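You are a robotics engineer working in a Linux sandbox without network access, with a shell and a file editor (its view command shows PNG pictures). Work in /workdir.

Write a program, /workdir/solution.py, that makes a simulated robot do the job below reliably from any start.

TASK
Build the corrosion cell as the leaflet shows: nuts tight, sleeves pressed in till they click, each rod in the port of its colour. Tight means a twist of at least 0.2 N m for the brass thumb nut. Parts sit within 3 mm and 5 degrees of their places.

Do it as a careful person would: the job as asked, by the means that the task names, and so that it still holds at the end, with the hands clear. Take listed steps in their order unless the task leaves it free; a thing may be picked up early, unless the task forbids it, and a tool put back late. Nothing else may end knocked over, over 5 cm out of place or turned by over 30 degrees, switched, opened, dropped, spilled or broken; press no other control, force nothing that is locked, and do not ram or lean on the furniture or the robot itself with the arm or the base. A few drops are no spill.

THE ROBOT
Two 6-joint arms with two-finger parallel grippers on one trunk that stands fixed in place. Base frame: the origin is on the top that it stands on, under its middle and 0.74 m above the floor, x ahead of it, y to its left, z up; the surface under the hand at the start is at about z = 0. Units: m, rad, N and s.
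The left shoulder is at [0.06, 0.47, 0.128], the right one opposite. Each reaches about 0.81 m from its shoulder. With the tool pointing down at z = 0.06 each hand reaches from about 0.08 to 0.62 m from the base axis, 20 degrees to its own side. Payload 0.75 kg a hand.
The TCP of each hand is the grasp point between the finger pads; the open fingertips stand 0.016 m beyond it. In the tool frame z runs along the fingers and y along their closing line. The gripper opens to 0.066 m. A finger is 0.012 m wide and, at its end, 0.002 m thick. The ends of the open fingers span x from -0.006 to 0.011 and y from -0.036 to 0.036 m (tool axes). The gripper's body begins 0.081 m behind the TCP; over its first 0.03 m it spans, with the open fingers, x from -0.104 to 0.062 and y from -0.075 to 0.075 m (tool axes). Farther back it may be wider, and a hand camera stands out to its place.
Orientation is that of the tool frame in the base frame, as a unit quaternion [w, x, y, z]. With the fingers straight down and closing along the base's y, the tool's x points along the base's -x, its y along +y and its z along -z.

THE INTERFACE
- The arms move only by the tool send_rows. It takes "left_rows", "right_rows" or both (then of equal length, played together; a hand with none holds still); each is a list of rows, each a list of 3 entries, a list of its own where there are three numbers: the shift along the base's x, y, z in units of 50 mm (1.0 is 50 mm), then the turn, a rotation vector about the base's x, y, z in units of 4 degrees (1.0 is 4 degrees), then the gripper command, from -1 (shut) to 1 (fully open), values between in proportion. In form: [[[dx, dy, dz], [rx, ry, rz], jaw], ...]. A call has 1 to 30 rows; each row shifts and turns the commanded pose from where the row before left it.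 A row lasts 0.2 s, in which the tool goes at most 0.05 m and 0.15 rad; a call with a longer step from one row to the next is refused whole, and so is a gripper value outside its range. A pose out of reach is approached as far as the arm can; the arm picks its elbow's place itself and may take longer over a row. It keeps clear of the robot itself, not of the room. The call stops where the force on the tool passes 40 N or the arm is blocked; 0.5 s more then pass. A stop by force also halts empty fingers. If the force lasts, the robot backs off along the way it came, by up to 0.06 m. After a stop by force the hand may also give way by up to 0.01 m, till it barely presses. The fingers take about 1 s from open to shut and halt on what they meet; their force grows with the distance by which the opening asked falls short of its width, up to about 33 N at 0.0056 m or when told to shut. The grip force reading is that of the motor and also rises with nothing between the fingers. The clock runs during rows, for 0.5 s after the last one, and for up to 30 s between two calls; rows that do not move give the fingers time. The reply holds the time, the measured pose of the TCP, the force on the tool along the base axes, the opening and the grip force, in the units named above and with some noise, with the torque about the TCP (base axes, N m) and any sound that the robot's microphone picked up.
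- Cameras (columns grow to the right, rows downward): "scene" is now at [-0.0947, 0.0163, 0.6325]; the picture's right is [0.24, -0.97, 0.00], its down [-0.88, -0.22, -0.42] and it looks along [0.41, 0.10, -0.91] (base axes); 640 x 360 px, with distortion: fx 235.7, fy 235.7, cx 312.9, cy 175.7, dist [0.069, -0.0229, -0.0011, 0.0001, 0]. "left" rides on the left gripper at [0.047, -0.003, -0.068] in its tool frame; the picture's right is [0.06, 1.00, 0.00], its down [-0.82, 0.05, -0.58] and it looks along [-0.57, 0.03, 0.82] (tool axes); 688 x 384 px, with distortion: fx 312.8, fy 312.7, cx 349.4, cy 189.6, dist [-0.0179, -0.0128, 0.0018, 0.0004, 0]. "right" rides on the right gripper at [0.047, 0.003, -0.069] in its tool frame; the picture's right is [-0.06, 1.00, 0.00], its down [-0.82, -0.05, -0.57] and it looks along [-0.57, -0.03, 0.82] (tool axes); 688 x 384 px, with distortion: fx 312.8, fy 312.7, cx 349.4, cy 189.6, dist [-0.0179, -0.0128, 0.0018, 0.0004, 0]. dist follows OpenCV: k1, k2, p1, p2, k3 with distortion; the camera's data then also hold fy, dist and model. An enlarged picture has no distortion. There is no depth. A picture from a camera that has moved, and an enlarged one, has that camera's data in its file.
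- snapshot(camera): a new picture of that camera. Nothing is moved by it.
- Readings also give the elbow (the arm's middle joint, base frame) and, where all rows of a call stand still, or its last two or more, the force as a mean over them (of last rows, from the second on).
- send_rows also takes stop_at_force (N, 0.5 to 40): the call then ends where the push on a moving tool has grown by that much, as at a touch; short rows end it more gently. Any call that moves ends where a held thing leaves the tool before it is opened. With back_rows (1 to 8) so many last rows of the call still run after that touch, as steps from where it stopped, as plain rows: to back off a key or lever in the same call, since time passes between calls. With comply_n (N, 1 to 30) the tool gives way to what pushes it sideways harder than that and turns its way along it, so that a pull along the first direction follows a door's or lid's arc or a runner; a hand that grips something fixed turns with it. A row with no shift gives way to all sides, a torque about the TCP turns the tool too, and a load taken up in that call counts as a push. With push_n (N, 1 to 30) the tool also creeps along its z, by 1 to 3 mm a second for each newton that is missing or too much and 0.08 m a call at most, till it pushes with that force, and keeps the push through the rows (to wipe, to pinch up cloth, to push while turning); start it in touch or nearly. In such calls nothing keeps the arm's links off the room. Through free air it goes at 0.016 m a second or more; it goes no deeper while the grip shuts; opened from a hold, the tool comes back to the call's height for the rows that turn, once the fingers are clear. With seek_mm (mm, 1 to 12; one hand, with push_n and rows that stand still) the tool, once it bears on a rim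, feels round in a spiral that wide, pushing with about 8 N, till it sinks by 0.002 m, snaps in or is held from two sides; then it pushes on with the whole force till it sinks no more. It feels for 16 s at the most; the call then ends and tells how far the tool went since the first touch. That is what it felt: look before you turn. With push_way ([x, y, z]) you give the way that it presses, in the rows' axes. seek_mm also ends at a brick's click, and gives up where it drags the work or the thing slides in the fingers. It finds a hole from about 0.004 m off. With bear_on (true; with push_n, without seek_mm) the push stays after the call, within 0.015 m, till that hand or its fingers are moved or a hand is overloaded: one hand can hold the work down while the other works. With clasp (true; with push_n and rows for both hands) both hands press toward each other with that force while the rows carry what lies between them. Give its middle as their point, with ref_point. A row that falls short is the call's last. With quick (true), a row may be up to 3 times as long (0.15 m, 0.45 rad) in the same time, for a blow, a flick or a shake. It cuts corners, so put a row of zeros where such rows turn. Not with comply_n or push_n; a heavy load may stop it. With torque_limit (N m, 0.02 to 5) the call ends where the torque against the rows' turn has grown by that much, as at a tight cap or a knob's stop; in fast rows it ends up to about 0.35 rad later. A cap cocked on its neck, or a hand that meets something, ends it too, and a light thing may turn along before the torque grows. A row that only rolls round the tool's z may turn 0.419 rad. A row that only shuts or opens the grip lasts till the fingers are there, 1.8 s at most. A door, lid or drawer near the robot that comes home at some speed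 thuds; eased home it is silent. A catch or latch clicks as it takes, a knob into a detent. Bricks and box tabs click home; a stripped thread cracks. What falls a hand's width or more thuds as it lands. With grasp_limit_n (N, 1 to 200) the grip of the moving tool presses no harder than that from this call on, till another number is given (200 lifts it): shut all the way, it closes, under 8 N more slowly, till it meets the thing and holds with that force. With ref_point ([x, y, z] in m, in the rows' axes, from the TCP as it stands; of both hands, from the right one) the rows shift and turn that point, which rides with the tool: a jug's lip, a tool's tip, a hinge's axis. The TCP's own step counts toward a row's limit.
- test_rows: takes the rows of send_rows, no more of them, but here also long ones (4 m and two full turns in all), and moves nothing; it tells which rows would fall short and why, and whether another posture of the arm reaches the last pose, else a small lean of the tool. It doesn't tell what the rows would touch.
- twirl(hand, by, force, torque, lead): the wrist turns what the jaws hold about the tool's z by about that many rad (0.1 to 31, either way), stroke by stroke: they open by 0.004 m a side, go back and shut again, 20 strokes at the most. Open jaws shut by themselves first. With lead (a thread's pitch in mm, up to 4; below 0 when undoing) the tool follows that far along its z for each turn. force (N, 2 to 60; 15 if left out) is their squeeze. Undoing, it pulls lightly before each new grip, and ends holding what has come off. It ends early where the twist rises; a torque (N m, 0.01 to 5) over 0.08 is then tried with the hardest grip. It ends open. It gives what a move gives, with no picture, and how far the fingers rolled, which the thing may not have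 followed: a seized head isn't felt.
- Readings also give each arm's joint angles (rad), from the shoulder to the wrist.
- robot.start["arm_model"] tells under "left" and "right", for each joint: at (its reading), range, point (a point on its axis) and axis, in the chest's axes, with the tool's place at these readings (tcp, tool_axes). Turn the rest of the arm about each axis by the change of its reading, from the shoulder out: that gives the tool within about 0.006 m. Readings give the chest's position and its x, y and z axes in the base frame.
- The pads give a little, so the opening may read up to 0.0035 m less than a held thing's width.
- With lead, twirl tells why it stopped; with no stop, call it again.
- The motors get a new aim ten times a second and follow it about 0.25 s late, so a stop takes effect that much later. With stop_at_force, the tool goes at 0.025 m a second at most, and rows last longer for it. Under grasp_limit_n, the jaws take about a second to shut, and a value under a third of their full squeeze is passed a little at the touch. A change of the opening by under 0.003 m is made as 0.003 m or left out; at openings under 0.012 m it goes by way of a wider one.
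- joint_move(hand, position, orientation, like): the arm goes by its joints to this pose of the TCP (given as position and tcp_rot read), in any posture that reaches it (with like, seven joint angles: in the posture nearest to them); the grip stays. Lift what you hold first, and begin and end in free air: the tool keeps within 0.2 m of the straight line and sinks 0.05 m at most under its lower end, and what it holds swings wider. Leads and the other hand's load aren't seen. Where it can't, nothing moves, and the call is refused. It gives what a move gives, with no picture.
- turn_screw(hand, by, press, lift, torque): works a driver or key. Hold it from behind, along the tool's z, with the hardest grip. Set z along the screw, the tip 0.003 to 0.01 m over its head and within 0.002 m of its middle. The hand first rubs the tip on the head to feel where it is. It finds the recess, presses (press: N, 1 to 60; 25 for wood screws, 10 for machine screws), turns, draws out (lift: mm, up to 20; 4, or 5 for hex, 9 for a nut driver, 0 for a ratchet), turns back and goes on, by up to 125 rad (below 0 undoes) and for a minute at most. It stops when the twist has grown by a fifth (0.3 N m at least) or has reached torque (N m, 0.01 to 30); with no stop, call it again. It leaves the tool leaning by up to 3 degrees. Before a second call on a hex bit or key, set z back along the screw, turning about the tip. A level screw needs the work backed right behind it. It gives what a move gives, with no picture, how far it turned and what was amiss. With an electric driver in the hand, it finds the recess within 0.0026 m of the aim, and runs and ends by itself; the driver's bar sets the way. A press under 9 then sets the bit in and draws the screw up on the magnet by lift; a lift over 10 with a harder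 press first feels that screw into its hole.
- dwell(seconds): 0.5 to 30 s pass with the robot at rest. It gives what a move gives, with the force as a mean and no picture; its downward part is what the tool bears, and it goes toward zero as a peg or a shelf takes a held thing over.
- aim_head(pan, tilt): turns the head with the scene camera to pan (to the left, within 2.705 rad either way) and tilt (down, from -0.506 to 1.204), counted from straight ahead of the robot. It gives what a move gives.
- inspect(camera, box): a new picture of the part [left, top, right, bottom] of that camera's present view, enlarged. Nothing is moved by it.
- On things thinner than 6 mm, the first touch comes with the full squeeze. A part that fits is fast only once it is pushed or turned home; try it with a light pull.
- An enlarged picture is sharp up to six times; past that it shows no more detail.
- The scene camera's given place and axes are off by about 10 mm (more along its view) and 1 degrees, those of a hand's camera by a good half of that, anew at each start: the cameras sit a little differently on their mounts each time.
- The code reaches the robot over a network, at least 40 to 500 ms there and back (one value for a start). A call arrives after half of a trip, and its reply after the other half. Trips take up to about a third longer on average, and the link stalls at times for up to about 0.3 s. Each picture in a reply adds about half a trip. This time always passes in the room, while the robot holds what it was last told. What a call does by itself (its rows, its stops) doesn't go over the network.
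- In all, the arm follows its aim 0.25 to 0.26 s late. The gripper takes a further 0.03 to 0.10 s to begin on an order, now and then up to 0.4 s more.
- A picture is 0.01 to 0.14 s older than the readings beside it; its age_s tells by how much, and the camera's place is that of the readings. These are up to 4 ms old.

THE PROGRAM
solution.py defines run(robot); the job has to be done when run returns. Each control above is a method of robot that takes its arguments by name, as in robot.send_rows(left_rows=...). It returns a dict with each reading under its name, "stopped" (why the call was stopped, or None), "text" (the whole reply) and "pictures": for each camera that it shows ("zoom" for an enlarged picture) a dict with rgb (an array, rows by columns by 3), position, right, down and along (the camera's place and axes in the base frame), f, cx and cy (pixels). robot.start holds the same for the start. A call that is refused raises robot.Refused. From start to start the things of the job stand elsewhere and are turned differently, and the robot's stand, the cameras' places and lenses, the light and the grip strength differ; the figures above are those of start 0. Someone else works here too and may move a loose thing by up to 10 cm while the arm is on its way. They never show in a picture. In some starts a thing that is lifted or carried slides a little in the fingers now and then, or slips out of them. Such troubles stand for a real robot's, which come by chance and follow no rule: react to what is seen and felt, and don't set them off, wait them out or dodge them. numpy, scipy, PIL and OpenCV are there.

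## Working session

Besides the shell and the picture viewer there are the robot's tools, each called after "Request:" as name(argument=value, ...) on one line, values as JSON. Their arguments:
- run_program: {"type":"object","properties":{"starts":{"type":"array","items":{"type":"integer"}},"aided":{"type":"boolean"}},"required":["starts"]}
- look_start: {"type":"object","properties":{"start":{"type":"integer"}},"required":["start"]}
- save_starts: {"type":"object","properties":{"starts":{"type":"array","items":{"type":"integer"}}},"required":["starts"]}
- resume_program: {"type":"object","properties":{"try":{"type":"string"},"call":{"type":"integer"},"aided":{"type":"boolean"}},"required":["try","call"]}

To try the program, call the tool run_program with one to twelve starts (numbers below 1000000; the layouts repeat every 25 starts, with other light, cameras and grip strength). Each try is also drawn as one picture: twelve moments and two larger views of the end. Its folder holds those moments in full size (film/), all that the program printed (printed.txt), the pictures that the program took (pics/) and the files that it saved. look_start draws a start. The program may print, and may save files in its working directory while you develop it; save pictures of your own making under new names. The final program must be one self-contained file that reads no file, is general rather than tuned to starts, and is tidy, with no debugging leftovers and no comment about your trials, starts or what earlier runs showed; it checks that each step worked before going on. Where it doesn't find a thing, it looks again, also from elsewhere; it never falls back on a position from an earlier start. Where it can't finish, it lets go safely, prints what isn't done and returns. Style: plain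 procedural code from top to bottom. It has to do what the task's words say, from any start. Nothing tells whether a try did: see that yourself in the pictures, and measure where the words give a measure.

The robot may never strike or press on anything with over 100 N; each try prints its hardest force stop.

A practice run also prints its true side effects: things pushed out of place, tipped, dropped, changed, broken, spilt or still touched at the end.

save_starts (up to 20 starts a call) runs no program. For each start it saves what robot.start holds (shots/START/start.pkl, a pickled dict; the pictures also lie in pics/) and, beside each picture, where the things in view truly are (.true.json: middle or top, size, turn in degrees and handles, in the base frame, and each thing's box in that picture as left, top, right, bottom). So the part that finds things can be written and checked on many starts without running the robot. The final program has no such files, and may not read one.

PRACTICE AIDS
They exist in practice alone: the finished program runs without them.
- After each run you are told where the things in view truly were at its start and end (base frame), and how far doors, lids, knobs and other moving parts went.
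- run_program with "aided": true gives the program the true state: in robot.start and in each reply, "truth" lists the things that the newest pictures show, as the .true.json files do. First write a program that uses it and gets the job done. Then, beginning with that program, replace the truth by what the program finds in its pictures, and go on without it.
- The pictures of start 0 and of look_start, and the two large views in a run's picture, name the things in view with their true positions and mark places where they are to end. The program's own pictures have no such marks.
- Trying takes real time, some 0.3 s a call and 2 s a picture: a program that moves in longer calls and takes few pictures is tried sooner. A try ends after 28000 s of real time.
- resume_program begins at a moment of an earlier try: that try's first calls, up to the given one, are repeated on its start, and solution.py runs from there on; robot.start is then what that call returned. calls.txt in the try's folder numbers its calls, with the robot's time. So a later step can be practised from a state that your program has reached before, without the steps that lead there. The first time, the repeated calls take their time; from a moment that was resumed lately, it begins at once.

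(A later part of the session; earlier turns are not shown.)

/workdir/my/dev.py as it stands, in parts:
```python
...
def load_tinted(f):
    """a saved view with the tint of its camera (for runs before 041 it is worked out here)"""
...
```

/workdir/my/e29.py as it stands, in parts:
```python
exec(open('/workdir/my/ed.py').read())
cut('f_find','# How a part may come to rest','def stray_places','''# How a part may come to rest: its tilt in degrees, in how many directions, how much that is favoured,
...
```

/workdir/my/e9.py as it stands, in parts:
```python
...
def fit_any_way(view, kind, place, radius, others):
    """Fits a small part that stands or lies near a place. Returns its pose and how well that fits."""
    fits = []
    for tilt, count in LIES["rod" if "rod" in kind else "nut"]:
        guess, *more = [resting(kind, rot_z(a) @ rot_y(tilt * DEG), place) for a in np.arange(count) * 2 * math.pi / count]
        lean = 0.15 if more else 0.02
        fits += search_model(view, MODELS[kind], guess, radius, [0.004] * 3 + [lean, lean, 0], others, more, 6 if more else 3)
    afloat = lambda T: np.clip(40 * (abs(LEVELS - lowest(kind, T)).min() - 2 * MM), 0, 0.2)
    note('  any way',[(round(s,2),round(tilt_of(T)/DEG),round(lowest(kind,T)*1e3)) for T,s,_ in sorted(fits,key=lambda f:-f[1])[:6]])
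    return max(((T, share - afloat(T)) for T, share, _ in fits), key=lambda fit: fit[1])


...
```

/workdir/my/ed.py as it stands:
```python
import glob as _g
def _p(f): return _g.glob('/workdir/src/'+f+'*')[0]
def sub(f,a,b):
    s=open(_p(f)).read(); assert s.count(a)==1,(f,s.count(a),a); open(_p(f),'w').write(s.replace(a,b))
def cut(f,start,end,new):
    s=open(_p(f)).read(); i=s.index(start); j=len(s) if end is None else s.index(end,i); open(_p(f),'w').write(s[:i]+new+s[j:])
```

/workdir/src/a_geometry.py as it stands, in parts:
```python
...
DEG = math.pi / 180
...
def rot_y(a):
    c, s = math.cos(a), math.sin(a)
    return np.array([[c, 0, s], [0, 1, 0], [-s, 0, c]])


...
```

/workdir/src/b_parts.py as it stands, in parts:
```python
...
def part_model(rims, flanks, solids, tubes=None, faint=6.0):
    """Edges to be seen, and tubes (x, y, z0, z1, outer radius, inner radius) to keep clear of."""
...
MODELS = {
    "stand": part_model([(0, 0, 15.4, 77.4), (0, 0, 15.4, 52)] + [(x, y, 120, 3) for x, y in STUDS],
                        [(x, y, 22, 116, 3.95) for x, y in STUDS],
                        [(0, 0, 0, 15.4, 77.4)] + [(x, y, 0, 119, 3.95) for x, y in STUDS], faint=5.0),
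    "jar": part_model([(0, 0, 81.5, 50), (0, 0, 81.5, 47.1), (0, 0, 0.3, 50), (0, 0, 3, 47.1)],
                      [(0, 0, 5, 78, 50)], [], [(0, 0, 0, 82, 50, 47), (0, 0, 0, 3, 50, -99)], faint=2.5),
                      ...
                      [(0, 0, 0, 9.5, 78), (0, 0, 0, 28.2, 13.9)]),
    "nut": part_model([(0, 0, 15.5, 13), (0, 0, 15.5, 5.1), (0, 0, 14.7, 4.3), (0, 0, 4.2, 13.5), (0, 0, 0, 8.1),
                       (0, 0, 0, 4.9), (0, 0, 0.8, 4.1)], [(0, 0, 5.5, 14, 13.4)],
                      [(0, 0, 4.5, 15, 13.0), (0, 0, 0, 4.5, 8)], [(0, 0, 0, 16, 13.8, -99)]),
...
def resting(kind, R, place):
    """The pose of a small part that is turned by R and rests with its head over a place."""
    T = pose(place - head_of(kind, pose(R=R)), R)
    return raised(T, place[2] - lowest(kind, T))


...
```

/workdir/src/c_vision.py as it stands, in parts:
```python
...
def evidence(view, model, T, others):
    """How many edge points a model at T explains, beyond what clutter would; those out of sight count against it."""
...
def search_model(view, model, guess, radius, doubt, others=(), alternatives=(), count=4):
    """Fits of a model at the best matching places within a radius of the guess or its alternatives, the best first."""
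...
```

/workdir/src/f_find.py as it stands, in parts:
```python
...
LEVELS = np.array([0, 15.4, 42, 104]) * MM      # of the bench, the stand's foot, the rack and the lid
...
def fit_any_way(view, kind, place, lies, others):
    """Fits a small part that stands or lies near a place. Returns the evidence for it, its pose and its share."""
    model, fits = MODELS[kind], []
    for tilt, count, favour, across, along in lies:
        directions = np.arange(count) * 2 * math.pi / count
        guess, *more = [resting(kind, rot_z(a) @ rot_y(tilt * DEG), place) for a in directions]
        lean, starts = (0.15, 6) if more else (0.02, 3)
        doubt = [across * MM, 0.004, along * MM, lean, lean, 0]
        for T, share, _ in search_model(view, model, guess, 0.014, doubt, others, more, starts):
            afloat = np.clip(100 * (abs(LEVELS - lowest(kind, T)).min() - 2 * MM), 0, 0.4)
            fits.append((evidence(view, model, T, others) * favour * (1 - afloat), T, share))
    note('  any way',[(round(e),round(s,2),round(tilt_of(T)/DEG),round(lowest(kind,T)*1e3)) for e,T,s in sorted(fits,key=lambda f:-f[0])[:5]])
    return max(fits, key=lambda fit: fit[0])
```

```bash
cd /workdir; cat src/c_vision.py; cat > my/t94.py <<'EOF'
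exec(open('/workdir/my/dev.py').read())
note=lambda *a:0
F=['057_start228/dbg/%03d'%i for i in (44,63,67,68,135,224,302,303,308,310)]+['055_start94/dbg/165','055_start94/dbg/174','040_start63/dbg/152','040_start63/dbg/156','055_start37/dbg/199','055_start37/dbg/204']
U=['057_start129/dbg/067','057_start129/dbg/069','057_start228/dbg/318','057_start228/dbg/320','057_start137/dbg/066','057_start231/dbg/038','055_start226/dbg/039','046_start76/dbg/038','055_start39/dbg/063','057_start229/dbg/042']
m0=MODELS['nut']
def mk(hub,h1,h2): return part_model([(0, 0, 15.5, 13), (0, 0, 15.5, 5.1), (0, 0, 14.7, 4.3), (0, 0, 4.2, 13.5), (0,0,0,hub),(0,0,0,h1),(0,0,.8,h2)], [(0, 0, 5.5, 14, 13.4)],
                      [(0, 0, 4.5, 15, 13.0), (0, 0, 0, 4.5, 8)], [(0, 0, 0, 16, 13.8, -99)])
m1=mk(7.8,5.1,4.3)
def best(v,m,p,t,n): return max(round(evidence(v,m,T,v['others'])) for T,s,_ in search_model(v,m,resting('nut',rot_y(t*DEG),p),0.014,[.004,.004,.001,.02,.02,0],v['others'],(),n))
for f in F+U:
    try: v=load_tinted('/workdir/runs/'+f+'_lie_nut.pkl')
    except Exception as e: continue
    p=v['p'].copy(); p[2]=LEVELS[abs(LEVELS-p[2]).argmin()]
    print(f.ljust(24),'up',best(v,m0,p,0,3),best(v,m1,p,0,3),best(v,m1,p,0,6),'down',best(v,m0,p,180,3),best(v,m1,p,180,3),best(v,m1,p,180,6))
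EOF
python3 my/t94.py
```

```text
# ---------------------------------------------------------------- pictures

BENCH_GREEN = np.array([0.81, 1.0, 0.87])


def given_pose(picture):
    u, _, v = np.linalg.svd(np.c_[picture["right"], picture["down"], picture["along"]])
    return pose(picture["position"], u @ v)


def balanced(rgb, tint):
    """The colours without their cast; glare stays white."""
    glare, rgb = np.clip((rgb - np.float32(235)) / 20, 0, 1), rgb * np.float32(tint)
    return rgb + glare * (rgb.max(2, keepdims=True) - rgb)


def make_view(picture, camera, tint=None):
    """A picture with its lens and the pose of its camera."""
    rgb = picture["rgb"] if tint is None else balanced(picture["rgb"], tint)
    return {"rgb": cv2.GaussianBlur(rgb.astype(np.float32), (0, 0), 0.7), "camera": camera,
            "f": np.array([picture["f"], picture.get("fy", picture["f"])]),
            "centre": np.array([picture["cx"], picture["cy"]]),
            "dist": np.array(picture.get("dist", np.zeros(5)), float),
            "size": np.array(picture["rgb"].shape[1::-1]), "hidden": None}


def tint_of(picture):
    """The gains that give the bench its usual green in a camera's picture of it."""
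    view = make_view(picture, given_pose(picture))
    pixels = project(view, lattice(0.1, 0.6, -0.55, 0.55, 0, 0, 0.005))
    pixels = pixels[in_sight(view, pixels)]
    if len(pixels) < 50:
        return np.ones(3)
    colours = sample(view["rgb"], pixels[None])[0] + 1
    hues = (colours / colours[:, 1:2])[colours[:, 1] > 0.6 * np.percentile(colours[:, 1], 85)]
    alike = [(abs(hues - hue).max(1) < 0.025) * (hue[0] * hue[2] < 0.9) for hue in hues[::len(hues) // 200 + 1]]
    most = max(alike, key=np.sum)
    return BENCH_GREEN / np.median(hues[most], axis=0) if most.any() else np.ones(3)


def mosaic(tiles, camera, tint, f=950.0):
    """One view made of enlarged pictures that were taken from the same place."""
    corners = np.array([(np.array(c) - (t["cx"], t["cy"])) / t["f"] * f for t in tiles
                        for c in ((0, 0), t["rgb"].shape[1::-1])])
    centre, size = -corners.min(0), np.ptp(corners, axis=0).astype(int)
    total = np.zeros((size[1], size[0], 4), np.float32)
    for t in tiles:
        s = f / t["f"]
        M = np.array([[s, 0, centre[0] - s * t["cx"]], [0, s, centre[1] - s * t["cy"]]])
        layers = np.dstack([balanced(t["rgb"], tint), np.ones(t["rgb"].shape[:2], np.float32)])
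        tile = cv2.warpAffine(layers, M, tuple(size.tolist()))
        both = (tile[..., 3] > 0.99) & (total[..., 3] > 0.99)
        if both.any():
            tile[..., :3] *= (total[both][:, :3] / total[both][:, 3:]).mean(0) / tile[both][:, :3].mean(0)
        total += tile
    picture = {"rgb": total[..., :3] / np.maximum(total[..., 3:], 1e-3), "f": f, "cx": centre[0], "cy": centre[1]}
    return dict(make_view(picture, camera), hidden=(total[..., 3] < 0.5).astype(np.uint8))


def project(view, points):
    """Pixels of points; those far outside the lens's field land far outside the picture."""
    X = (np.asarray(points, float) - view["camera"][:3, 3]) @ view["camera"][:3, :3]
    n = X[..., :2] / np.maximum(X[..., 2:], 0.003)
    x, y, k = n[..., 0], n[..., 1], view["dist"]
    r2 = np.minimum(x * x + y * y, 3.0)
    s = 1 + r2 * (k[0] + r2 * (k[1] + r2 * k[4]))
    xy = np.clip(x * y, -3, 3)
    bent = np.stack([x * s + 2 * k[2] * xy + k[3] * (r2 + 2 * np.minimum(x * x, 3)),
                     y * s + 2 * k[3] * xy + k[2] * (r2 + 2 * np.minimum(y * y, 3))], -1)
    return np.where(X[..., 2:] > 0.003, view["centre"] + view["f"] * bent, -1e4)


def on_plane(view, pixels, z):
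    """Where the rays through these pixels meet the level plane at height z."""
    K = np.array([[view["f"][0], 0, view["centre"][0]], [0, view["f"][1], view["centre"][1]], [0, 0, 1]])
    n = cv2.undistortPoints(np.array(pixels, float).reshape(-1, 1, 2), K, view["dist"]).reshape(-1, 2)
    rays = np.c_[n, np.ones(len(n))] @ view["camera"][:3, :3].T
    eye = view["camera"][:3, 3]
    return eye + rays * ((z - eye[2]) / np.minimum(rays[:, 2], -1e-3))[:, None]


def sample(image, pixels):
    m = np.clip(pixels, -50, 5000).astype(np.float32)
    shape = m.shape[:-1]
    m = m.reshape(-1, shape[-1], 2)
    out = cv2.remap(image, m, None, cv2.INTER_LINEAR, borderMode=cv2.BORDER_REPLICATE)
    return out.reshape(shape + image.shape[2:])


def in_sight(view, pixels, margin=3):
    ok = ((pixels > margin) & (pixels < view["size"] - 1 - margin)).all(-1)
    if view["hidden"] is not None:
        i = np.clip(pixels, 0, view["size"] - 1).astype(int)
        ok &= view["hidden"][i[..., 1], i[..., 0]] == 0
    return ok


# ---------------------------------------------------------------- fitting edge models
# A model has rims (x, y, z, radius), flanks (x, y, z0, z1, radius) of upright
# cylinders, and solids (x, y, z0, z1, radius) that hide what lies behind them.

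def blocked(solids, points, eye):
    """Which points are hidden from the eye by one of these upright cylinders."""
    out = np.zeros(len(points), bool)
    d = eye - points
    dz = np.where(abs(d[:, 2]) < 1e-9, 1e-9, d[:, 2])
    flat = np.maximum((d[:, :2] ** 2).sum(1), 1e-12)
    for x, y, z0, z1, radius in solids:
        a, b = (z0 + 0.3 * MM - points[:, 2]) / dz, (z1 - 0.3 * MM - points[:, 2]) / dz
        first, last = np.maximum(np.minimum(a, b), 0), np.minimum(np.maximum(a, b), 1)
        to = np.array([x, y]) - points[:, :2]
        t = np.clip((to * d[:, :2]).sum(1) / flat, first, np.maximum(first, last))
        out |= (first < last) & (np.linalg.norm(to - t[:, None] * d[:, :2], axis=1) < radius - 0.15 * MM)
    return out


def outline(model, T, view, others=(), spacing=3.0):
    """Visible edge points of a model at pose T: points, tangents (both in its frame) and edge numbers."""
    eye = apply(inverse(T), view["camera"][:3, 3])
    step = spacing * length(eye - (0, 0, model["middle"])) / view["f"][0]
    points, tangents, numbers = [], [], []
    for x, y, z, radius in model["rims"]:
        a = np.linspace(0, 2 * math.pi, int(np.clip(2 * math.pi * radius / step, 16, 160)), endpoint=False)
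        points.append(np.c_[x + radius * np.cos(a), y + radius * np.sin(a), np.full(len(a), z)])
        tangents.append(np.c_[-np.sin(a), np.cos(a), 0 * a])
        numbers.append(np.full(len(a), len(numbers)))
    for x, y, z0, z1, radius in model["flanks"]:
        toward = math.atan2(eye[1] - y, eye[0] - x)
        spread = math.acos(min(1.0, radius / max(math.hypot(eye[0] - x, eye[1] - y), 1e-6)))
        z = np.linspace(z0, z1, int(np.clip((z1 - z0) / step, 4, 30)) if spread > 0.3 else 0)
        both = [np.c_[np.tile(np.add((x, y), polar(radius, toward + s * spread)), (len(z), 1)), z] for s in (1, -1)]
        points.append(np.vstack(both))
        tangents.append(np.repeat([UP, -UP], len(z), axis=0))
        numbers.append(np.full(2 * len(z), len(numbers)))
    points, tangents, numbers = np.vstack(points), np.vstack(tangents), np.concatenate(numbers)
    ok = ~blocked(model["solids"], points, eye) & in_sight(view, project(view, apply(T, points)))
    for solids, S in others:
        wider = [(x, y, z0 - MM, z1 + MM, r + MM) for x, y, z0, z1, r in solids]
        ok &= ~blocked(wider, apply(inverse(S) @ T, points), apply(inverse(S), view["camera"][:3, 3]))
    return points[ok], tangents[ok], numbers[ok]


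def edge_normals(view, T, points, tangents):
    pixels = project(view, apply(T, points))
    along = project(view, apply(T, points + 1e-4 * tangents)) - pixels
    normals = np.c_[along[:, 1], -along[:, 0]]
    return pixels, normals / np.maximum(np.linalg.norm(normals, axis=1), 1e-9)[:, None]


def find_edges(view, pixels, normals, reach):
    """Offset and contrast of the clearest edge near each pixel, along its normal."""
    t = np.arange(-reach - 1, reach + 1.01, 0.5)
    profile = sample(view["rgb"], pixels[:, None] + normals[:, None] * t[:, None])
    level = profile.mean((1, 2))[:, None]
    slope = np.linalg.norm(profile[:, 3:] - profile[:, :-3], axis=2) / np.sqrt(level / 100 + 0.15)
    t = t[:-3] + 0.75
    peak = np.zeros_like(slope)
    peak[:, 1:-1] = slope[:, 1:-1] * (slope[:, 1:-1] >= slope[:, 2:]) * (slope[:, 1:-1] > slope[:, :-2])
    i = np.clip((np.sqrt(peak) / (1 + (t / reach) ** 2)).argmax(1), 1, len(t) - 2)
    k = np.arange(len(pixels))
    a, b, c = slope[k, i - 1], slope[k, i], slope[k, i + 1]
    return t[i] + 0.25 * np.clip((a - c) / np.minimum(a - 2 * b + c, -1e-6), -1, 1), peak[k, i]


def fit_edges(views, edges_of, guess, doubt, reach, faint=6.0):
    """Moves a pose from the guess till the edges lie on the pictures' edges.

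    doubt is the guess's spread along and about its own axes, reach the widest
    search in metres. Returns the pose, the share of edge points that were met
    and the pose's covariance.
    """
    doubt = np.maximum(np.array(doubt, float), 1e-7)
    T, share, weight = guess, 0.0, np.diag(1 / doubt ** 2)
    for part in (1.0, 1.0, 0.6, 0.35, 0.2, 0.1, 0.0, 0.0):
        rows, offsets, trust, scales = [], [], [], []
        for view in views:
            points, tangents = edges_of(T, view)[:2]
            if len(points) < 6:
                continue
            distance = length(apply(T, points.mean(0)) - view["camera"][:3, 3])
            window = max(2.0, part * reach * view["f"][0] / distance)
            pixels, normals = edge_normals(view, T, points, tangents)
            offset, contrast = find_edges(view, pixels, normals, window)
            rows.append(np.stack([((project(view, apply(nudged(T, 1e-5 * e), points)) - pixels) * normals).sum(1)
                                  for e in np.eye(6)], 1) / 1e-5)
            offsets.append(offset)
            trust.append(np.clip(contrast / faint - 0.5, 0, 1))
            scales.append(np.full(len(points), window / 3))
        if not rows:
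            return guess, 0.0, np.diag(doubt ** 2)
        J, offset, trust, scale = np.vstack(rows), *map(np.concatenate, (offsets, trust, scales))
        back, x = difference(T, guess), np.zeros(6)
        for widen in (3, 2, 1, 1, 1):
            w = trust / (1 + ((offset - J @ x) / (scale * widen)) ** 2) ** 2 / (3 * scale) ** 2
            weight = J.T @ (J * w[:, None]) + np.diag(1 / doubt ** 2)
            x = np.linalg.solve(weight, J.T @ (w * offset) + back / doubt ** 2)
        T = nudged(T, x)
        share = float(((abs(offset - J @ x) < 1.0) & (trust > 0.3)).mean()) * min(1.0, len(offset) / 30)
    return T, share, np.linalg.inv(weight)


def fit_model(views, model, guess, doubt, reach, others=()):
    return fit_edges(views, lambda T, view: outline(model, T, view, others), guess, doubt, reach, model["faint"])


def evidence(view, model, T, others):
    """How many edge points a model at T explains, beyond what clutter would; those out of sight count against it."""
    points, tangents, _ = outline(model, T, view, others)
    if len(points) < 12:
        return 0.0
    pixels, normals = edge_normals(view, T, points, tangents)
    aside = max(4, 1.5 * MM * view["f"][0] / length(apply(T, points.mean(0)) - view["camera"][:3, 3]))
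    offsets, contrasts = np.stack([find_edges(view, pixels + normals * d, normals, 2.5) for d in (0, aside, -aside)], 1)
    met = (abs(offsets) < 1.2) * np.clip(contrasts / (2 * model["faint"]), 0, 1)
    whole = len(outline(model, T, dict(view, hidden=None, centre=view["centre"] + 2000, size=view["size"] + 4000))[0])
    return float(((1, -0.25, -0.25) @ met - 0.4).sum()) - 0.12 * (whole - len(points))


def share_above_grain(view, model, T, others):
    """The share of a faint model's edge points at which the picture changes much more than it does round them."""
    points, tangents, _ = outline(model, T, view, others)
    if len(points) < 12:
        return 0.0
    pixels, normals = edge_normals(view, T, points, tangents)
    across = sample(view["rgb"], pixels[:, None] + normals[:, None] * np.arange(-24, 25)[:, None]).mean(2)
    across = cv2.blur(np.log(across + 15), (1, 5))
    slope = abs(across[:, 2:] - across[:, :-2])
    return float((slope[:, 22:25].max(1) > 4 * np.median(slope)).mean())


def edge_scores(view, model, T, shifts, blur, others=()):
    """How well the model's edges meet the picture's when it is shifted by each of these."""
    points, tangents, _ = outline(model, T, view, others)
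    if len(points) < 12:
        return np.zeros(len(shifts))
    some = np.linspace(0, len(points) - 1, min(len(points), 110)).astype(int)
    normals = edge_normals(view, T, points[some], tangents[some])[1]
    pixels = project(view, apply(T, points[some]) + shifts[:, None])
    low = np.clip(pixels.min((0, 1)) - 4 * blur, 0, view["size"] - 8).astype(int)
    high = np.clip(pixels.max((0, 1)) + 4 * blur, low + 8, view["size"]).astype(int)
    soft = np.sqrt(cv2.GaussianBlur(view["rgb"][low[1]:high[1], low[0]:high[0]], (0, 0), blur) + 15) * 20
    du, dv = (sample(cv2.Sobel(soft, cv2.CV_32F, *d) / 8 * blur * 2.5, pixels - low) for d in ((1, 0), (0, 1)))
    across = np.linalg.norm(du * normals[:, :1] + dv * normals[:, 1:], axis=2)
    along = np.linalg.norm(du * normals[:, 1:] - dv * normals[:, :1], axis=2)
    seen = in_sight(view, pixels)
    return (np.tanh((across - along) / (2 * model["faint"])) * seen).sum(1) / np.maximum(seen.sum(1), 0.7 * len(some))


def search_model(view, model, guess, radius, doubt, others=(), alternatives=(), count=4):
    """Fits of a model at the best matching places within a radius of the guess or its alternatives, the best first."""
    distance = length(apply(guess, (0, 0, model["middle"])) - view["camera"][:3, 3])
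    step = max(radius / 45, 0.8 * MM, 1.5 * distance / view["f"][0])
    ticks = np.arange(-int(radius / step), int(radius / step) + 1) * step
    shifts = np.array([(x, y, 0) for x in ticks for y in ticks if math.hypot(x, y) <= radius])
    blur, starts = max(1.0, 0.6 * step * view["f"][0] / distance), []
    for T in (guess, *alternatives):
        scores = edge_scores(view, model, T, shifts, blur, others)
        for _ in range(count):
            i = scores.argmax()
            starts.append((scores[i], shifted(T, shifts[i])))
            scores[np.linalg.norm(shifts - shifts[i], axis=1) < 3 * step] = -1
    starts.sort(key=lambda start: -start[0])
    fits = [fit_model([view], model, T, doubt, 2 * step + doubt[2] / 2, others) for _, T in starts[:count]]
    return sorted(fits, key=lambda fit: -fit[1])


057_start228/dbg/044     up 43 43 45 down 47 94 95
057_start228/dbg/063     up -14 -15 -6 down 70 140 140
057_start228/dbg/067     up 41 41 41 down 42 79 79
057_start228/dbg/068     up 49 49 49 down 47 76 76
057_start228/dbg/135     up 32 35 35 down 12 43 43
057_start228/dbg/224     up 32 32 32 down 23 31 33
057_start228/dbg/302     up 33 33 33 down 40 8 72
057_start228/dbg/303     up -43 -31 -31 down 58 104 104
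057_start228/dbg/308     up 63 63 63 down 91 115 115
057_start228/dbg/310     up -54 -42 -42 down 65 97 97
055_start94/dbg/165      up 63 63 63 down 63 79 81
055_start94/dbg/174      up 30 30 30 down 60 84 84
055_start37/dbg/199      up 57 57 57 down 74 89 89
055_start37/dbg/204      up -17 -17 -17 down 35 83 83
057_start129/dbg/067     up 96 96 96 down -5 -6 -6
057_start129/dbg/069     up 55 55 56 down -36 -14 -14
057_start228/dbg/318     up 46 46 46 down -38 -17 -17
057_start228/dbg/320     up 36 36 42 down -63 -70 -58
057_start137/dbg/066     up 61 61 61 down -17 -20 -20
057_start231/dbg/038     up 61 61 61 down -43 -26 -26
055_start226/dbg/039     up 51 51 54 down -47 -45 -45
046_start76/dbg/038      up 61 61 61 down -31 -41 -32
055_start39/dbg/063      up 100 100 100 down 25 20 20
057_start229/dbg/042     up 83 83 83 down 2 7 7
```

```bash
cd /workdir; python3 - <<'EOF'
exec(open('/workdir/my/ed.py').read())
sub('b_parts','(0, 0, 4.2, 13.5), (0, 0, 0, 8.1),\n                       (0, 0, 0, 4.9), (0, 0, 0.8, 4.1)]','(0, 0, 4.2, 13.5), (0, 0, 0, 7.8),\n                       (0, 0, 0, 5.1), (0, 0, 0.8, 4.3)]')
sub('f_find','        lean, starts = (0.15, 6) if more else (0.02, 3)\n','        lean = 0.15 if more else 0.02\n')
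sub('f_find','doubt, others, more, starts):','doubt, others, more, 6):')
EOF
cat src/d_motion.py src/e_look.py
```

```text
# ---------------------------------------------------------------- moving

ENCODER_STEP = 2 * math.pi / 4096
DITHER = (1.6, -1.4, 1.2, -1.0, 0.8, -0.5, 0.0)
SHOULDER_JOINT = np.eye(6)[1]
STIFFNESS = np.array([43, 240, 210, 10, 30, 9])     # of the joints, in N m/rad
SMALL_PARTS = 0.018         # a route keeps above this height, for parts that have not been seen


class Trouble(Exception):
    """A step did not work out as planned."""


def new_arm(robot, side, things, sounds):
    arm = {"robot": robot, "side": side, "things": things, "sounds": sounds, "parked": False,
           "opening": FULL_OPENING, "load": None, "hold": None, "grip": None, "slim": 0.0,
           "base": np.eye(4), "offsets": np.zeros(6), "bias": np.zeros(6), "drift": np.zeros(3),
           "given": CAMERA_MOUNT[side], "fingers": CAMERA_MOUNT[side], "mount": CAMERA_MOUNT[side], "sightings": [],
           "tint": tint_of(robot.start["pictures"][side])}
    take_reply(arm, robot.start)
    lose_command(arm)
    return arm


def listen(arm, reply):
    for line in reply["text"].splitlines():
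        if "heard" in line:
            arm["sounds"] += re.findall(r"snap|click|pop", line)
    return reply


def clicks(arm):
    """How many push fits have been heard to click home and not to pop out again."""
    return len(arm["sounds"]) - 2 * arm["sounds"].count("pop")


def encoders(arm):
    """The angles of the arm's six joints as its last move left them."""
    q = np.array(arm["reply"][arm["side"] + "_joint angles"])[[0, 1, 3, 4, 5, 6]]
    return np.round(q / ENCODER_STEP) * ENCODER_STEP * ((-1, 1, 1, -1, 1, -1) if arm["side"] == "left" else 1)


def take_reply(arm, reply):
    arm["reply"] = reply
    arm["q"] = encoders(arm)
    arm["width"] = reply[arm["side"] + "_gripper_width"]
    arm["force"] = np.array(reply[arm["side"] + "_ft_force"])
    return listen(arm, reply)


def hand_at(arm, q=None):
    """Where the hand truly is at these joint readings (the latest, if none are given)."""
    return arm["base"] @ forward(arm["side"], (arm["q"] if q is None else q) + arm["offsets"])


def camera_at(arm, q=None):
    return hand_at(arm, q) @ arm["mount"]


def reach_of(arm, T):
    return length((T[:3, 3] - SHOULDER[arm["side"]])[:2])


def joints_for(arm, T):
    """The joint readings that put the hand at T; None if the arm cannot take them."""
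    q = backward(arm["side"], inverse(arm["base"]) @ T)
    if q is None or (q < JOINT_LOW).any() or (q > JOINT_HIGH).any():
        return None
    q = q - arm["offsets"]
    return None if reach_of(arm, T) < 0.27 and room_at_base(arm["side"], q) < -2 * MM else q


def need_joints(arm, T):
    q = joints_for(arm, T)
    if q is None:
        raise Trouble("a pose is out of the %s arm's reach" % arm["side"])
    return q


def strain(q):
    """How awkward a posture is: nearly stretched, twisted or close to a joint's end."""
    return (6 * max(0, 0.8 - q[2]) ** 2 + 25 * max(0, 0.56 - q[2]) + 0.3 * q[3] ** 2 + 0.02 * q[5] ** 2
            + 8 * max(0, abs(q[5]) - 2.8) + 8 * max(0, q[4] - 2.05) + 3 * max(0, 0.6 - q[4])
            + 6 * max(0, q[2] - 2.65) + 4 * max(0, -1.3 - q[1]))


def leverage(q):
    """The lever, in m, with which the arm's weight bears on its shoulder."""
    return (rot_y(q[1]) @ UPPER_ARM)[0] + 0.62 * FOREARM * math.sin(q[1] + q[2])


def friction(q):
    """How far each joint trails its command, in rad."""
    return np.array([2.5, 3.3 + 35 * abs(leverage(q)), 8, 3.3, 4.5, 2]) * 0.001


def command_for(arm, q):
    """The pose to command so that the sagging joints come to rest at q."""
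    return forward(arm["side"], q - arm["bias"] - np.array([0, 68 * leverage(q) - 2, 6, 0, 2.5, 0]) * 0.001)


def lose_command(arm):
    """After a stop the arm holds about the pose that it stood in, but its command is not known exactly."""
    arm["aim"], arm["command"], arm["sure"] = arm["q"].copy(), command_for(arm, arm["q"]), False


def regain_command(arm):
    """Sets the commanded pose outright, in free air."""
    side, arm["bias"] = arm["side"], np.zeros(6)
    T = command_for(arm, arm["aim"])
    x, y, z, w = Rotation.from_matrix(T[:3, :3]).as_quat().tolist()
    try:
        reply = arm["robot"].joint_move(hand=side, position=T[:3, 3].tolist(), orientation=[w, x, y, z],
                                        like=list(arm["reply"][side + "_joint angles"]))
        arm["sure"] = not take_reply(arm, reply)["stopped"]
    except arm["robot"].Refused:
        pass
    arm["command"] = T


def rows_between(poses, opening):
    """Rows that lead through these poses."""
    rows, jaw = [], float(np.clip(2 * opening / FULL_OPENING - 1, -1, 1))
    for A, B in zip(poses, poses[1:]):
        shift, turn = B[:3, 3] - A[:3, 3], rot_log(B[:3, :3] @ A[:3, :3].T)
        rolls = length(shift) < 1e-9 and length(np.cross(turn, A[:3, 2])) < 1e-9
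        n = max(1, math.ceil(max(length(shift) / 0.048, length(turn) / (0.41 if rolls else 0.145))))
        rows += [[np.round(shift / n / 0.05, 7).tolist(), np.round(turn / n / (4 * DEG), 7).tolist(), jaw]] * n
    return rows


def play(arm, path, **options):
    """Runs the joints through a path, a row for each step. Returns why it stopped, or None."""
    commands = [arm["command"]] + [command_for(arm, q) for q in path]
    rows, arm["parked"] = rows_between(commands, arm["opening"]), False
    for i in range(0, len(rows), 30):
        reply = take_reply(arm, arm["robot"].send_rows(**{arm["side"] + "_rows": rows[i:i + 30]}, **options))
        if reply["stopped"] or "push_n" in options or "out of reach" in reply["text"]:
            lose_command(arm)
            return reply["stopped"]
    arm["aim"], arm["command"] = np.array(path[-1]), commands[-1]
    return None


def play_freely(arm, path):
    stopped = play(arm, path)
    if stopped:
        raise Trouble("the %s arm was stopped on its way: %s" % (arm["side"], stopped))


def set_opening(arm, opening, **options):
    arm["opening"] = opening
    return play(arm, [arm["aim"]], **options)


def shut(arm, force=200):
    set_opening(arm, 0.0, grasp_limit_n=force)


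def roll(arm, to, step=0.4, **options):
    """Turns the last joint alone."""
    start = arm["aim"][5]
    angles = np.linspace(start, to, 1 + math.ceil(abs(to - start) / step + 1e-6))
    return play(arm, [np.r_[arm["aim"][:5], a] for a in angles], **options)


def learn_sag(arm, gain):
    """Takes over a share of the gap between the joints' readings and what the command should give."""
    gap = gain * (arm["q"] - arm["aim"])
    arm["aim"], arm["bias"] = arm["aim"] + gap, arm["bias"] + gap


def against_friction(start, path):
    """The path with each joint led by its friction while it moves, and centred again at the end."""
    steps = np.diff(np.vstack([start] + list(path)), axis=0)
    lead = friction(path[-1]) * np.tanh(steps * len(path) / 0.002)
    return list(np.array(path) + lead) + [path[-1] + lead[-1], path[-1]]


def straight_path(arm, A, B, step):
    shift, turn = B[:3, 3] - A[:3, 3], rot_log(B[:3, :3] @ A[:3, :3].T)
    n = max(1, math.ceil(max(length(shift) / step, length(turn) / (step * 5))))
    return [need_joints(arm, pose(A[:3, 3] + shift * t, rot_exp(turn * t) @ A[:3, :3]))
            for t in np.arange(1, n + 1) / n]


def glide(arm, T, step=0.012):
    """Moves the hand straight to T."""
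    play_freely(arm, against_friction(arm["aim"], straight_path(arm, hand_at(arm, arm["aim"]), T, step)))


def lift(arm, height):
    """Raises the hand from where it stands: straight while the arm reaches, and the rest at the shoulder."""
    T = hand_at(arm)
    straight = next(h for h in np.linspace(height, 0, 9) if h == 0 or joints_for(arm, raised(T, h)) is not None)
    if straight > 0:
        glide(arm, raised(T, straight), 0.01)
    if straight < height:
        play_freely(arm, [arm["aim"] - SHOULDER_JOINT * (height - straight) * t for t in (0.7, 1.4, 2.1)])


def settle(arm, T, level=1.0 * MM, height=1.5 * MM, tries=4):
    """Corrects the hand till it reads as being at T."""
    for attempt in range(tries):
        error = hand_at(arm)[:3, 3] - T[:3, 3]
        if length(error[:2]) < level and abs(error[2]) < height:
            return
        learn_sag(arm, 0.9 if attempt == 0 else 0.6)
        glide(arm, T)


def balls_of(arm):
    balls = hand_points(arm, max(arm["opening"], arm["width"]))
    return balls if arm["load"] is None else np.vstack([balls, load_points(arm["load"]["kind"], arm["grip"])])


def ways_up(arm, q, gap):
    """Ever longer chains of postures that rise from q: straight where that is clear, else aslant or at the shoulder."""
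    chains = [[q]]
    for height in (0.04, 0.04, 0.05, 0.06, 0.07):
        last = chains[-1][-1]
        sideways = [(0, 0)] + [polar(0.4 * height, a) for a in np.arange(6) * math.pi / 3]
        ups = [joints_for(arm, shifted(hand_at(arm, last), (x, y, height))) for x, y in sideways]
        ups = [up for up in ups if up is not None and up[2] > 0.55 and abs(up - last).max() < 0.8]
        ups.append(last + (0, -0.12, 0, 0, min(0.1, max(0, 2.12 - last[4])), 0))
        rooms = [min(0.025, gap(up), 0.006 + gap((last + up) / 2), 0.009 + gap((3 * last + up) / 4)) for up in ups]
        chains.append(chains[-1] + [next(up for up, room in zip(ups, rooms) if room > max(rooms) - 0.003)])
    return chains


def route(arm, goal):
    """Joint waypoints to the goal that keep clear of everything, by way of raised poses where needed."""
    side, start, balls = arm["side"], arm["aim"], balls_of(arm)
    tubes, boxes = obstacles(arm["things"], [arm["load"]])
    around = np.vstack([tubes, (0, 0, -1, SMALL_PARTS, 9, -1)]), boxes
    gap = lambda q: clearance(side, q, hand_at(arm, q), balls, around)
    ends = [(hand_at(arm, q)[:3, 3], min(gap(q), 0.015) - 0.002) for q in (start, goal)]

    @functools.cache
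    def is_clear(a, b, margin):
        a, b = np.array(a), np.array(b)
        n = 2 + int(length((b - a) * (0.6, 0.6, 0.45, 0.2, 0.22, 0.11)) / 0.012)
        for t in sorted(np.arange(1, n + 1) / n, key=lambda t: (t * 7.3) % 1):
            q = a + (b - a) * t
            p = hand_at(arm, q)[:3, 3]
            if gap(q) < min([margin] + [g + 0.15 * max(0, length(p - e) - 0.02) for e, g in ends]):
                return False
        return True

    ups, downs = ways_up(arm, start, gap), ways_up(arm, goal, gap)
    for across, rising in ((0.022, 0.022), (0.022, 0.008), (0.022, 0.0), (0.01, 0.0), (0.003, -0.003)):
        for i, j in sorted(np.ndindex(6, 6), key=lambda ij: (sum(ij), abs(ij[0] - ij[1]))):
            way = ups[i] + downs[j][::-1]
            legs = [(tuple(a), tuple(b)) for a, b in zip(way, way[1:])]
            if is_clear(*legs.pop(i), across) and all(is_clear(*leg, rising) for leg in legs):
                note('route',across,rising,(i,j,[round(gap(q)*1e3) for q in way])) if rising<0.02 else 0
                return way
    raise Trouble("the %s arm finds no clear way" % side)


def travel_joints(arm, goal):
    """Goes to a posture by a clear route, easing in and out."""
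    way = np.array(route(arm, goal))
    marks = [0.0]
    for a, b in zip(way, way[1:]):
        A, B = forward(arm["side"], a), forward(arm["side"], b)
        marks.append(marks[-1] + max(1e-6, length(B[:3, 3] - A[:3, 3]) / 0.04, abs(b - a).max() / 0.14))
    n = math.ceil(marks[-1] * (1.0 if arm["load"] is None else 1.3)) + 3
    pace = np.minimum(1.0, np.minimum(np.arange(1, n + 1), np.arange(n, 0, -1)) / 3)
    at = np.cumsum(pace) / pace.sum() * marks[-1]
    path = np.stack([np.interp(at, marks, way[:, j]) for j in range(6)], 1)
    shake = [goal + (friction(goal) + 0.0015) * a for a in DITHER[2:]]
    if arm["sure"]:
        play_freely(arm, list(path[:-1]) + shake)
    else:
        play_freely(arm, path)
        regain_command(arm)
        play_freely(arm, shake)
    learn_sag(arm, 0.8)


def travel(arm, T):
    park(arm["other"])
    travel_joints(arm, need_joints(arm, T))


def park(arm):
    """Lifts the arm out of the other's way and of the scene camera's view."""
    if not arm["parked"]:
        travel_joints(arm, np.array([0.55 if arm["side"] == "left" else -0.55, -0.35, 1.5, 0.0, 1.75, 0.0]))
        arm["parked"] = True


# ---------------------------------------------------------------- the hand cameras

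UPRIGHT = 0.004                 # how far, in rad, a standing part may seem to lean to a calibrated camera
LOOK = np.array([-0.31, 0.0, 0.951])    # the line of sight, in the tool's axes, that stays clear of the fingers


def finger_mask(view, hand, opening):
    mask = np.zeros(view["size"][::-1], np.uint8)
    for s in (1, -1):
        corners = [(x * MM, s * (y * MM + opening / 2), (16 - h) * MM) for h in (0, 20, 40, 58)
                   for x in finger_section(h)[:2] for y in finger_section(h)[2:]]
        pixels = np.clip(project(view, apply(hand, corners)), -4000, 4000)
        cv2.fillConvexPoly(mask, cv2.convexHull(pixels.astype(np.int32)), 1)
    return cv2.dilate(mask, np.ones((3, 3), np.uint8), iterations=2 + int(view["f"][0] / 300))


def zoom_box(view, points, least):
    """The box of a camera's whole picture that holds these points, at least `least` pixels wide."""
    pixels = np.clip(project(view, points), 0, view["size"])
    shape = view["size"] / view["size"][0]
    span = min(view["size"][0], max(least, *((np.ptp(pixels, axis=0) + 16) / shape))) * shape
    corner = np.clip((pixels.min(0) + pixels.max(0) - span) / 2, 0, view["size"] - span)
    return [int(v) for v in (*corner, *(corner + span))]


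def given_shift(arm, picture):
    """How far from its usual place on the hand a picture says that the camera sits."""
    side = arm["side"]
    return apply(inverse(forward(side, encoders(arm))), picture["position"]) - CAMERA_MOUNT[side][:3, 3]


def look(arm, points=None):
    """A calibrated view from the hand's camera, enlarged on these points if some are given.

    The pose that the picture gives for its camera tells the joints' angles more finely than their readings do.
    """
    side, robot = arm["side"], arm["robot"]
    box = None
    if points is not None:
        box = zoom_box(make_view(robot.start["pictures"][side], camera_at(arm)), points, 120)
    if box is None or box[2] - box[0] > 600:
        picture = listen(arm, robot.snapshot(camera=side))["pictures"][side]
    else:
        picture = listen(arm, robot.inspect(camera=side, box=box))["pictures"]["zoom"]
    q = backward(side, given_pose(picture) @ inverse(arm["given"]))
    if q is not None and abs(q - arm["q"]).max() < 0.03:
        arm["q"] = q
    view = make_view(picture, camera_at(arm), arm["tint"])
    hidden = finger_mask(view, hand_at(arm), arm["width"])
    return dict(view, hidden=hidden, q=arm["q"], given=given_pose(picture), shift=given_shift(arm, picture))


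def extent(kind, T, margin=0.0):
    """The corners of a box round a part."""
    r, top = MODELS[kind]["radius"] + margin, MODELS[kind]["top"]
    return apply(T, [polar(r, a) + (z,) for a in np.arange(8) * math.pi / 4 for z in (0, top)])


def finger_edges(opening):
    t = np.linspace(0.08, 0.95, 16)[:, None]
    lines = [(edge + (0, opening / 2, 0)) * (1, s, 1) for s in (1, -1) for edge in FINGER_EDGES]
    return (np.vstack([a + (b - a) * t for a, b in lines]),
            np.vstack([np.tile((b - a) / length(b - a), (len(t), 1)) for a, b in lines]))


def calibrate_fingers(arm):
    """Finds the fingers in the hand's own camera, which sits differently on its mount each time."""
    side, views = arm["side"], []
    for opening in (0.02, FULL_OPENING):
        set_opening(arm, opening)
        picture = arm["robot"].inspect(camera=side, box=[170, 90, 530, 290])["pictures"]["zoom"]
        views.append(dict(make_view(picture, CAMERA_MOUNT[side]), edges=finger_edges(arm["width"])))
    steps = lattice(-1, 1, -1, 1, -1, 1, 1) * (0.008, 0.008, 0.012)
    guesses = [pose(CAMERA_MOUNT[side][:3, :3] @ step) for step in steps]
    T, share, _ = max((fit_edges(views, lambda T, view: view["edges"], guess, [0.007] * 3 + [0.012] * 3, 0.006, 12)
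                       for guess in guesses), key=lambda fit: fit[1])
    note('fingers',side,'%.2f'%share,[v['edges'][0][16,1]*2e3 for v in views],difference(np.eye(4),T)*1e3)
    if share < 0.42:
        return False
    arm["mount"] = arm["fingers"] = inverse(T) @ CAMERA_MOUNT[side]
    return True


def robust_fit(misfit, x, priors):
    """Gauss-Newton steps on residuals in units of their spread; large ones, but for the priors, count less."""
    for _ in range(3):
        r = misfit(x)
        J = np.stack([(misfit(x + 1e-5 * e) - r) / 1e-5 for e in np.eye(len(x))], 1)
        w = np.ones(len(r))
        for _ in range(5):
            step = np.linalg.lstsq(J * w[:, None], -r * w, rcond=None)[0]
            w[priors:] = (1 + ((r + J @ step)[priors:] / 2.5) ** 2) ** -0.5
        x = x + step
    return x


def calibrate_arm(arm):
    """Fits the joints' offsets and the camera's mount to all sightings of large parts so far."""
    side, sightings = arm["side"], arm["sightings"]
    shift = np.mean([s["shift"] for s in sightings], axis=0)
    arm["given"] = shifted(CAMERA_MOUNT[side], shift if length(shift) > MM else 0)
    for s in sightings:
        q = backward(side, s["given"] @ inverse(arm["given"]))
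        s["q"] = s["q"] if q is None else q
    marks = {s["mark"]: inverse(arm["base"]) @ camera_at(arm, s["q"]) @ s["seen"] for s in sightings}
    spread = np.array([0.001, 0.006, 0.008, 0.04, 0.04, 0.04, 0.002, 0.001, 0.003, 0.005, 0.008, 0.005])

    def unpack(x):
        places = {mark: upright(T[0, 3] + d[0], T[1, 3] + d[1], 0, yaw_of(T) + d[2])
                  for (mark, T), d in zip(marks.items(), x[12:].reshape(-1, 3))}
        return x[:6], nudged(np.eye(4), x[6:12]) @ arm["fingers"], places

    def misfit(x):
        offsets, mount, places = unpack(x)
        return np.concatenate([x[:12] / spread] + [
            s["weight"] @ difference(s["seen"], inverse(forward(side, s["q"] + offsets) @ mount) @ places[s["mark"]])
            for s in sightings])

    x = np.r_[arm["offsets"], difference(np.eye(4), arm["mount"] @ inverse(arm["fingers"])), np.zeros(3 * len(marks))]
    arm["offsets"], arm["mount"], places = unpack(robust_fit(misfit, x, 12))
    return {mark: arm["base"] @ T for mark, T in places.items()}


def add_sighting(arm, view, T, covariance, mark):
    floor = np.diag([0.2 * MM] * 3 + [0.001] * 3) ** 2
    arm["sightings"].append({"q": view["q"], "given": view["given"], "shift": view["shift"], "mark": mark,
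                             "seen": inverse(view["camera"]) @ T,
                             "weight": np.linalg.inv(np.linalg.cholesky(covariance + floor))})
    return calibrate_arm(arm)[mark]


def viewpoint(arm, target, distance, heading=0.0, pitch=0.0, margin=0.02):
    """A clear pose that has the camera look at a point, with about this heading (from the arm's own) and pitch."""
    side, balls, around = arm["side"], balls_of(arm), obstacles(arm["things"], [arm["load"]])
    wishes = [(abs(turn) + 2.5 * abs(lean) + 12 * far, turn, lean, far)
              for turn in np.arange(-9, 9) * 20 * DEG for lean in np.arange(-3, 5) * 10 * DEG
              for far in (0, 0.04, 0.09)]
    best = None
    for cost, turn, lean, far in sorted(wishes):
        if best is not None and cost >= best[0]:
            break
        R = tool_axes(bearing(side, target) + heading + turn, pitch + lean)
        T = pose(target - R @ (LOOK * (distance + far) + CAMERA_MOUNT[side][:3, 3]), R)
        q = joints_for(arm, T)
        if q is not None and (best is None or cost + strain(q) < best[0]):
            if clearance(side, q, T, balls, around) > margin:
                best = (cost + strain(q), T)
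    if best is None:
        raise Trouble("the %s arm finds no place to look from" % side)
    return best[1]


def screens(things, part):
    """The things near a part that may hide some of it."""
    return [(MODELS[t["kind"]]["solids"], t["pose"]) for t in things
            if t is not part and t["kind"] in MODELS and t["pose"] is not None and apart(t["pose"], part["pose"]) < 0.2]
```

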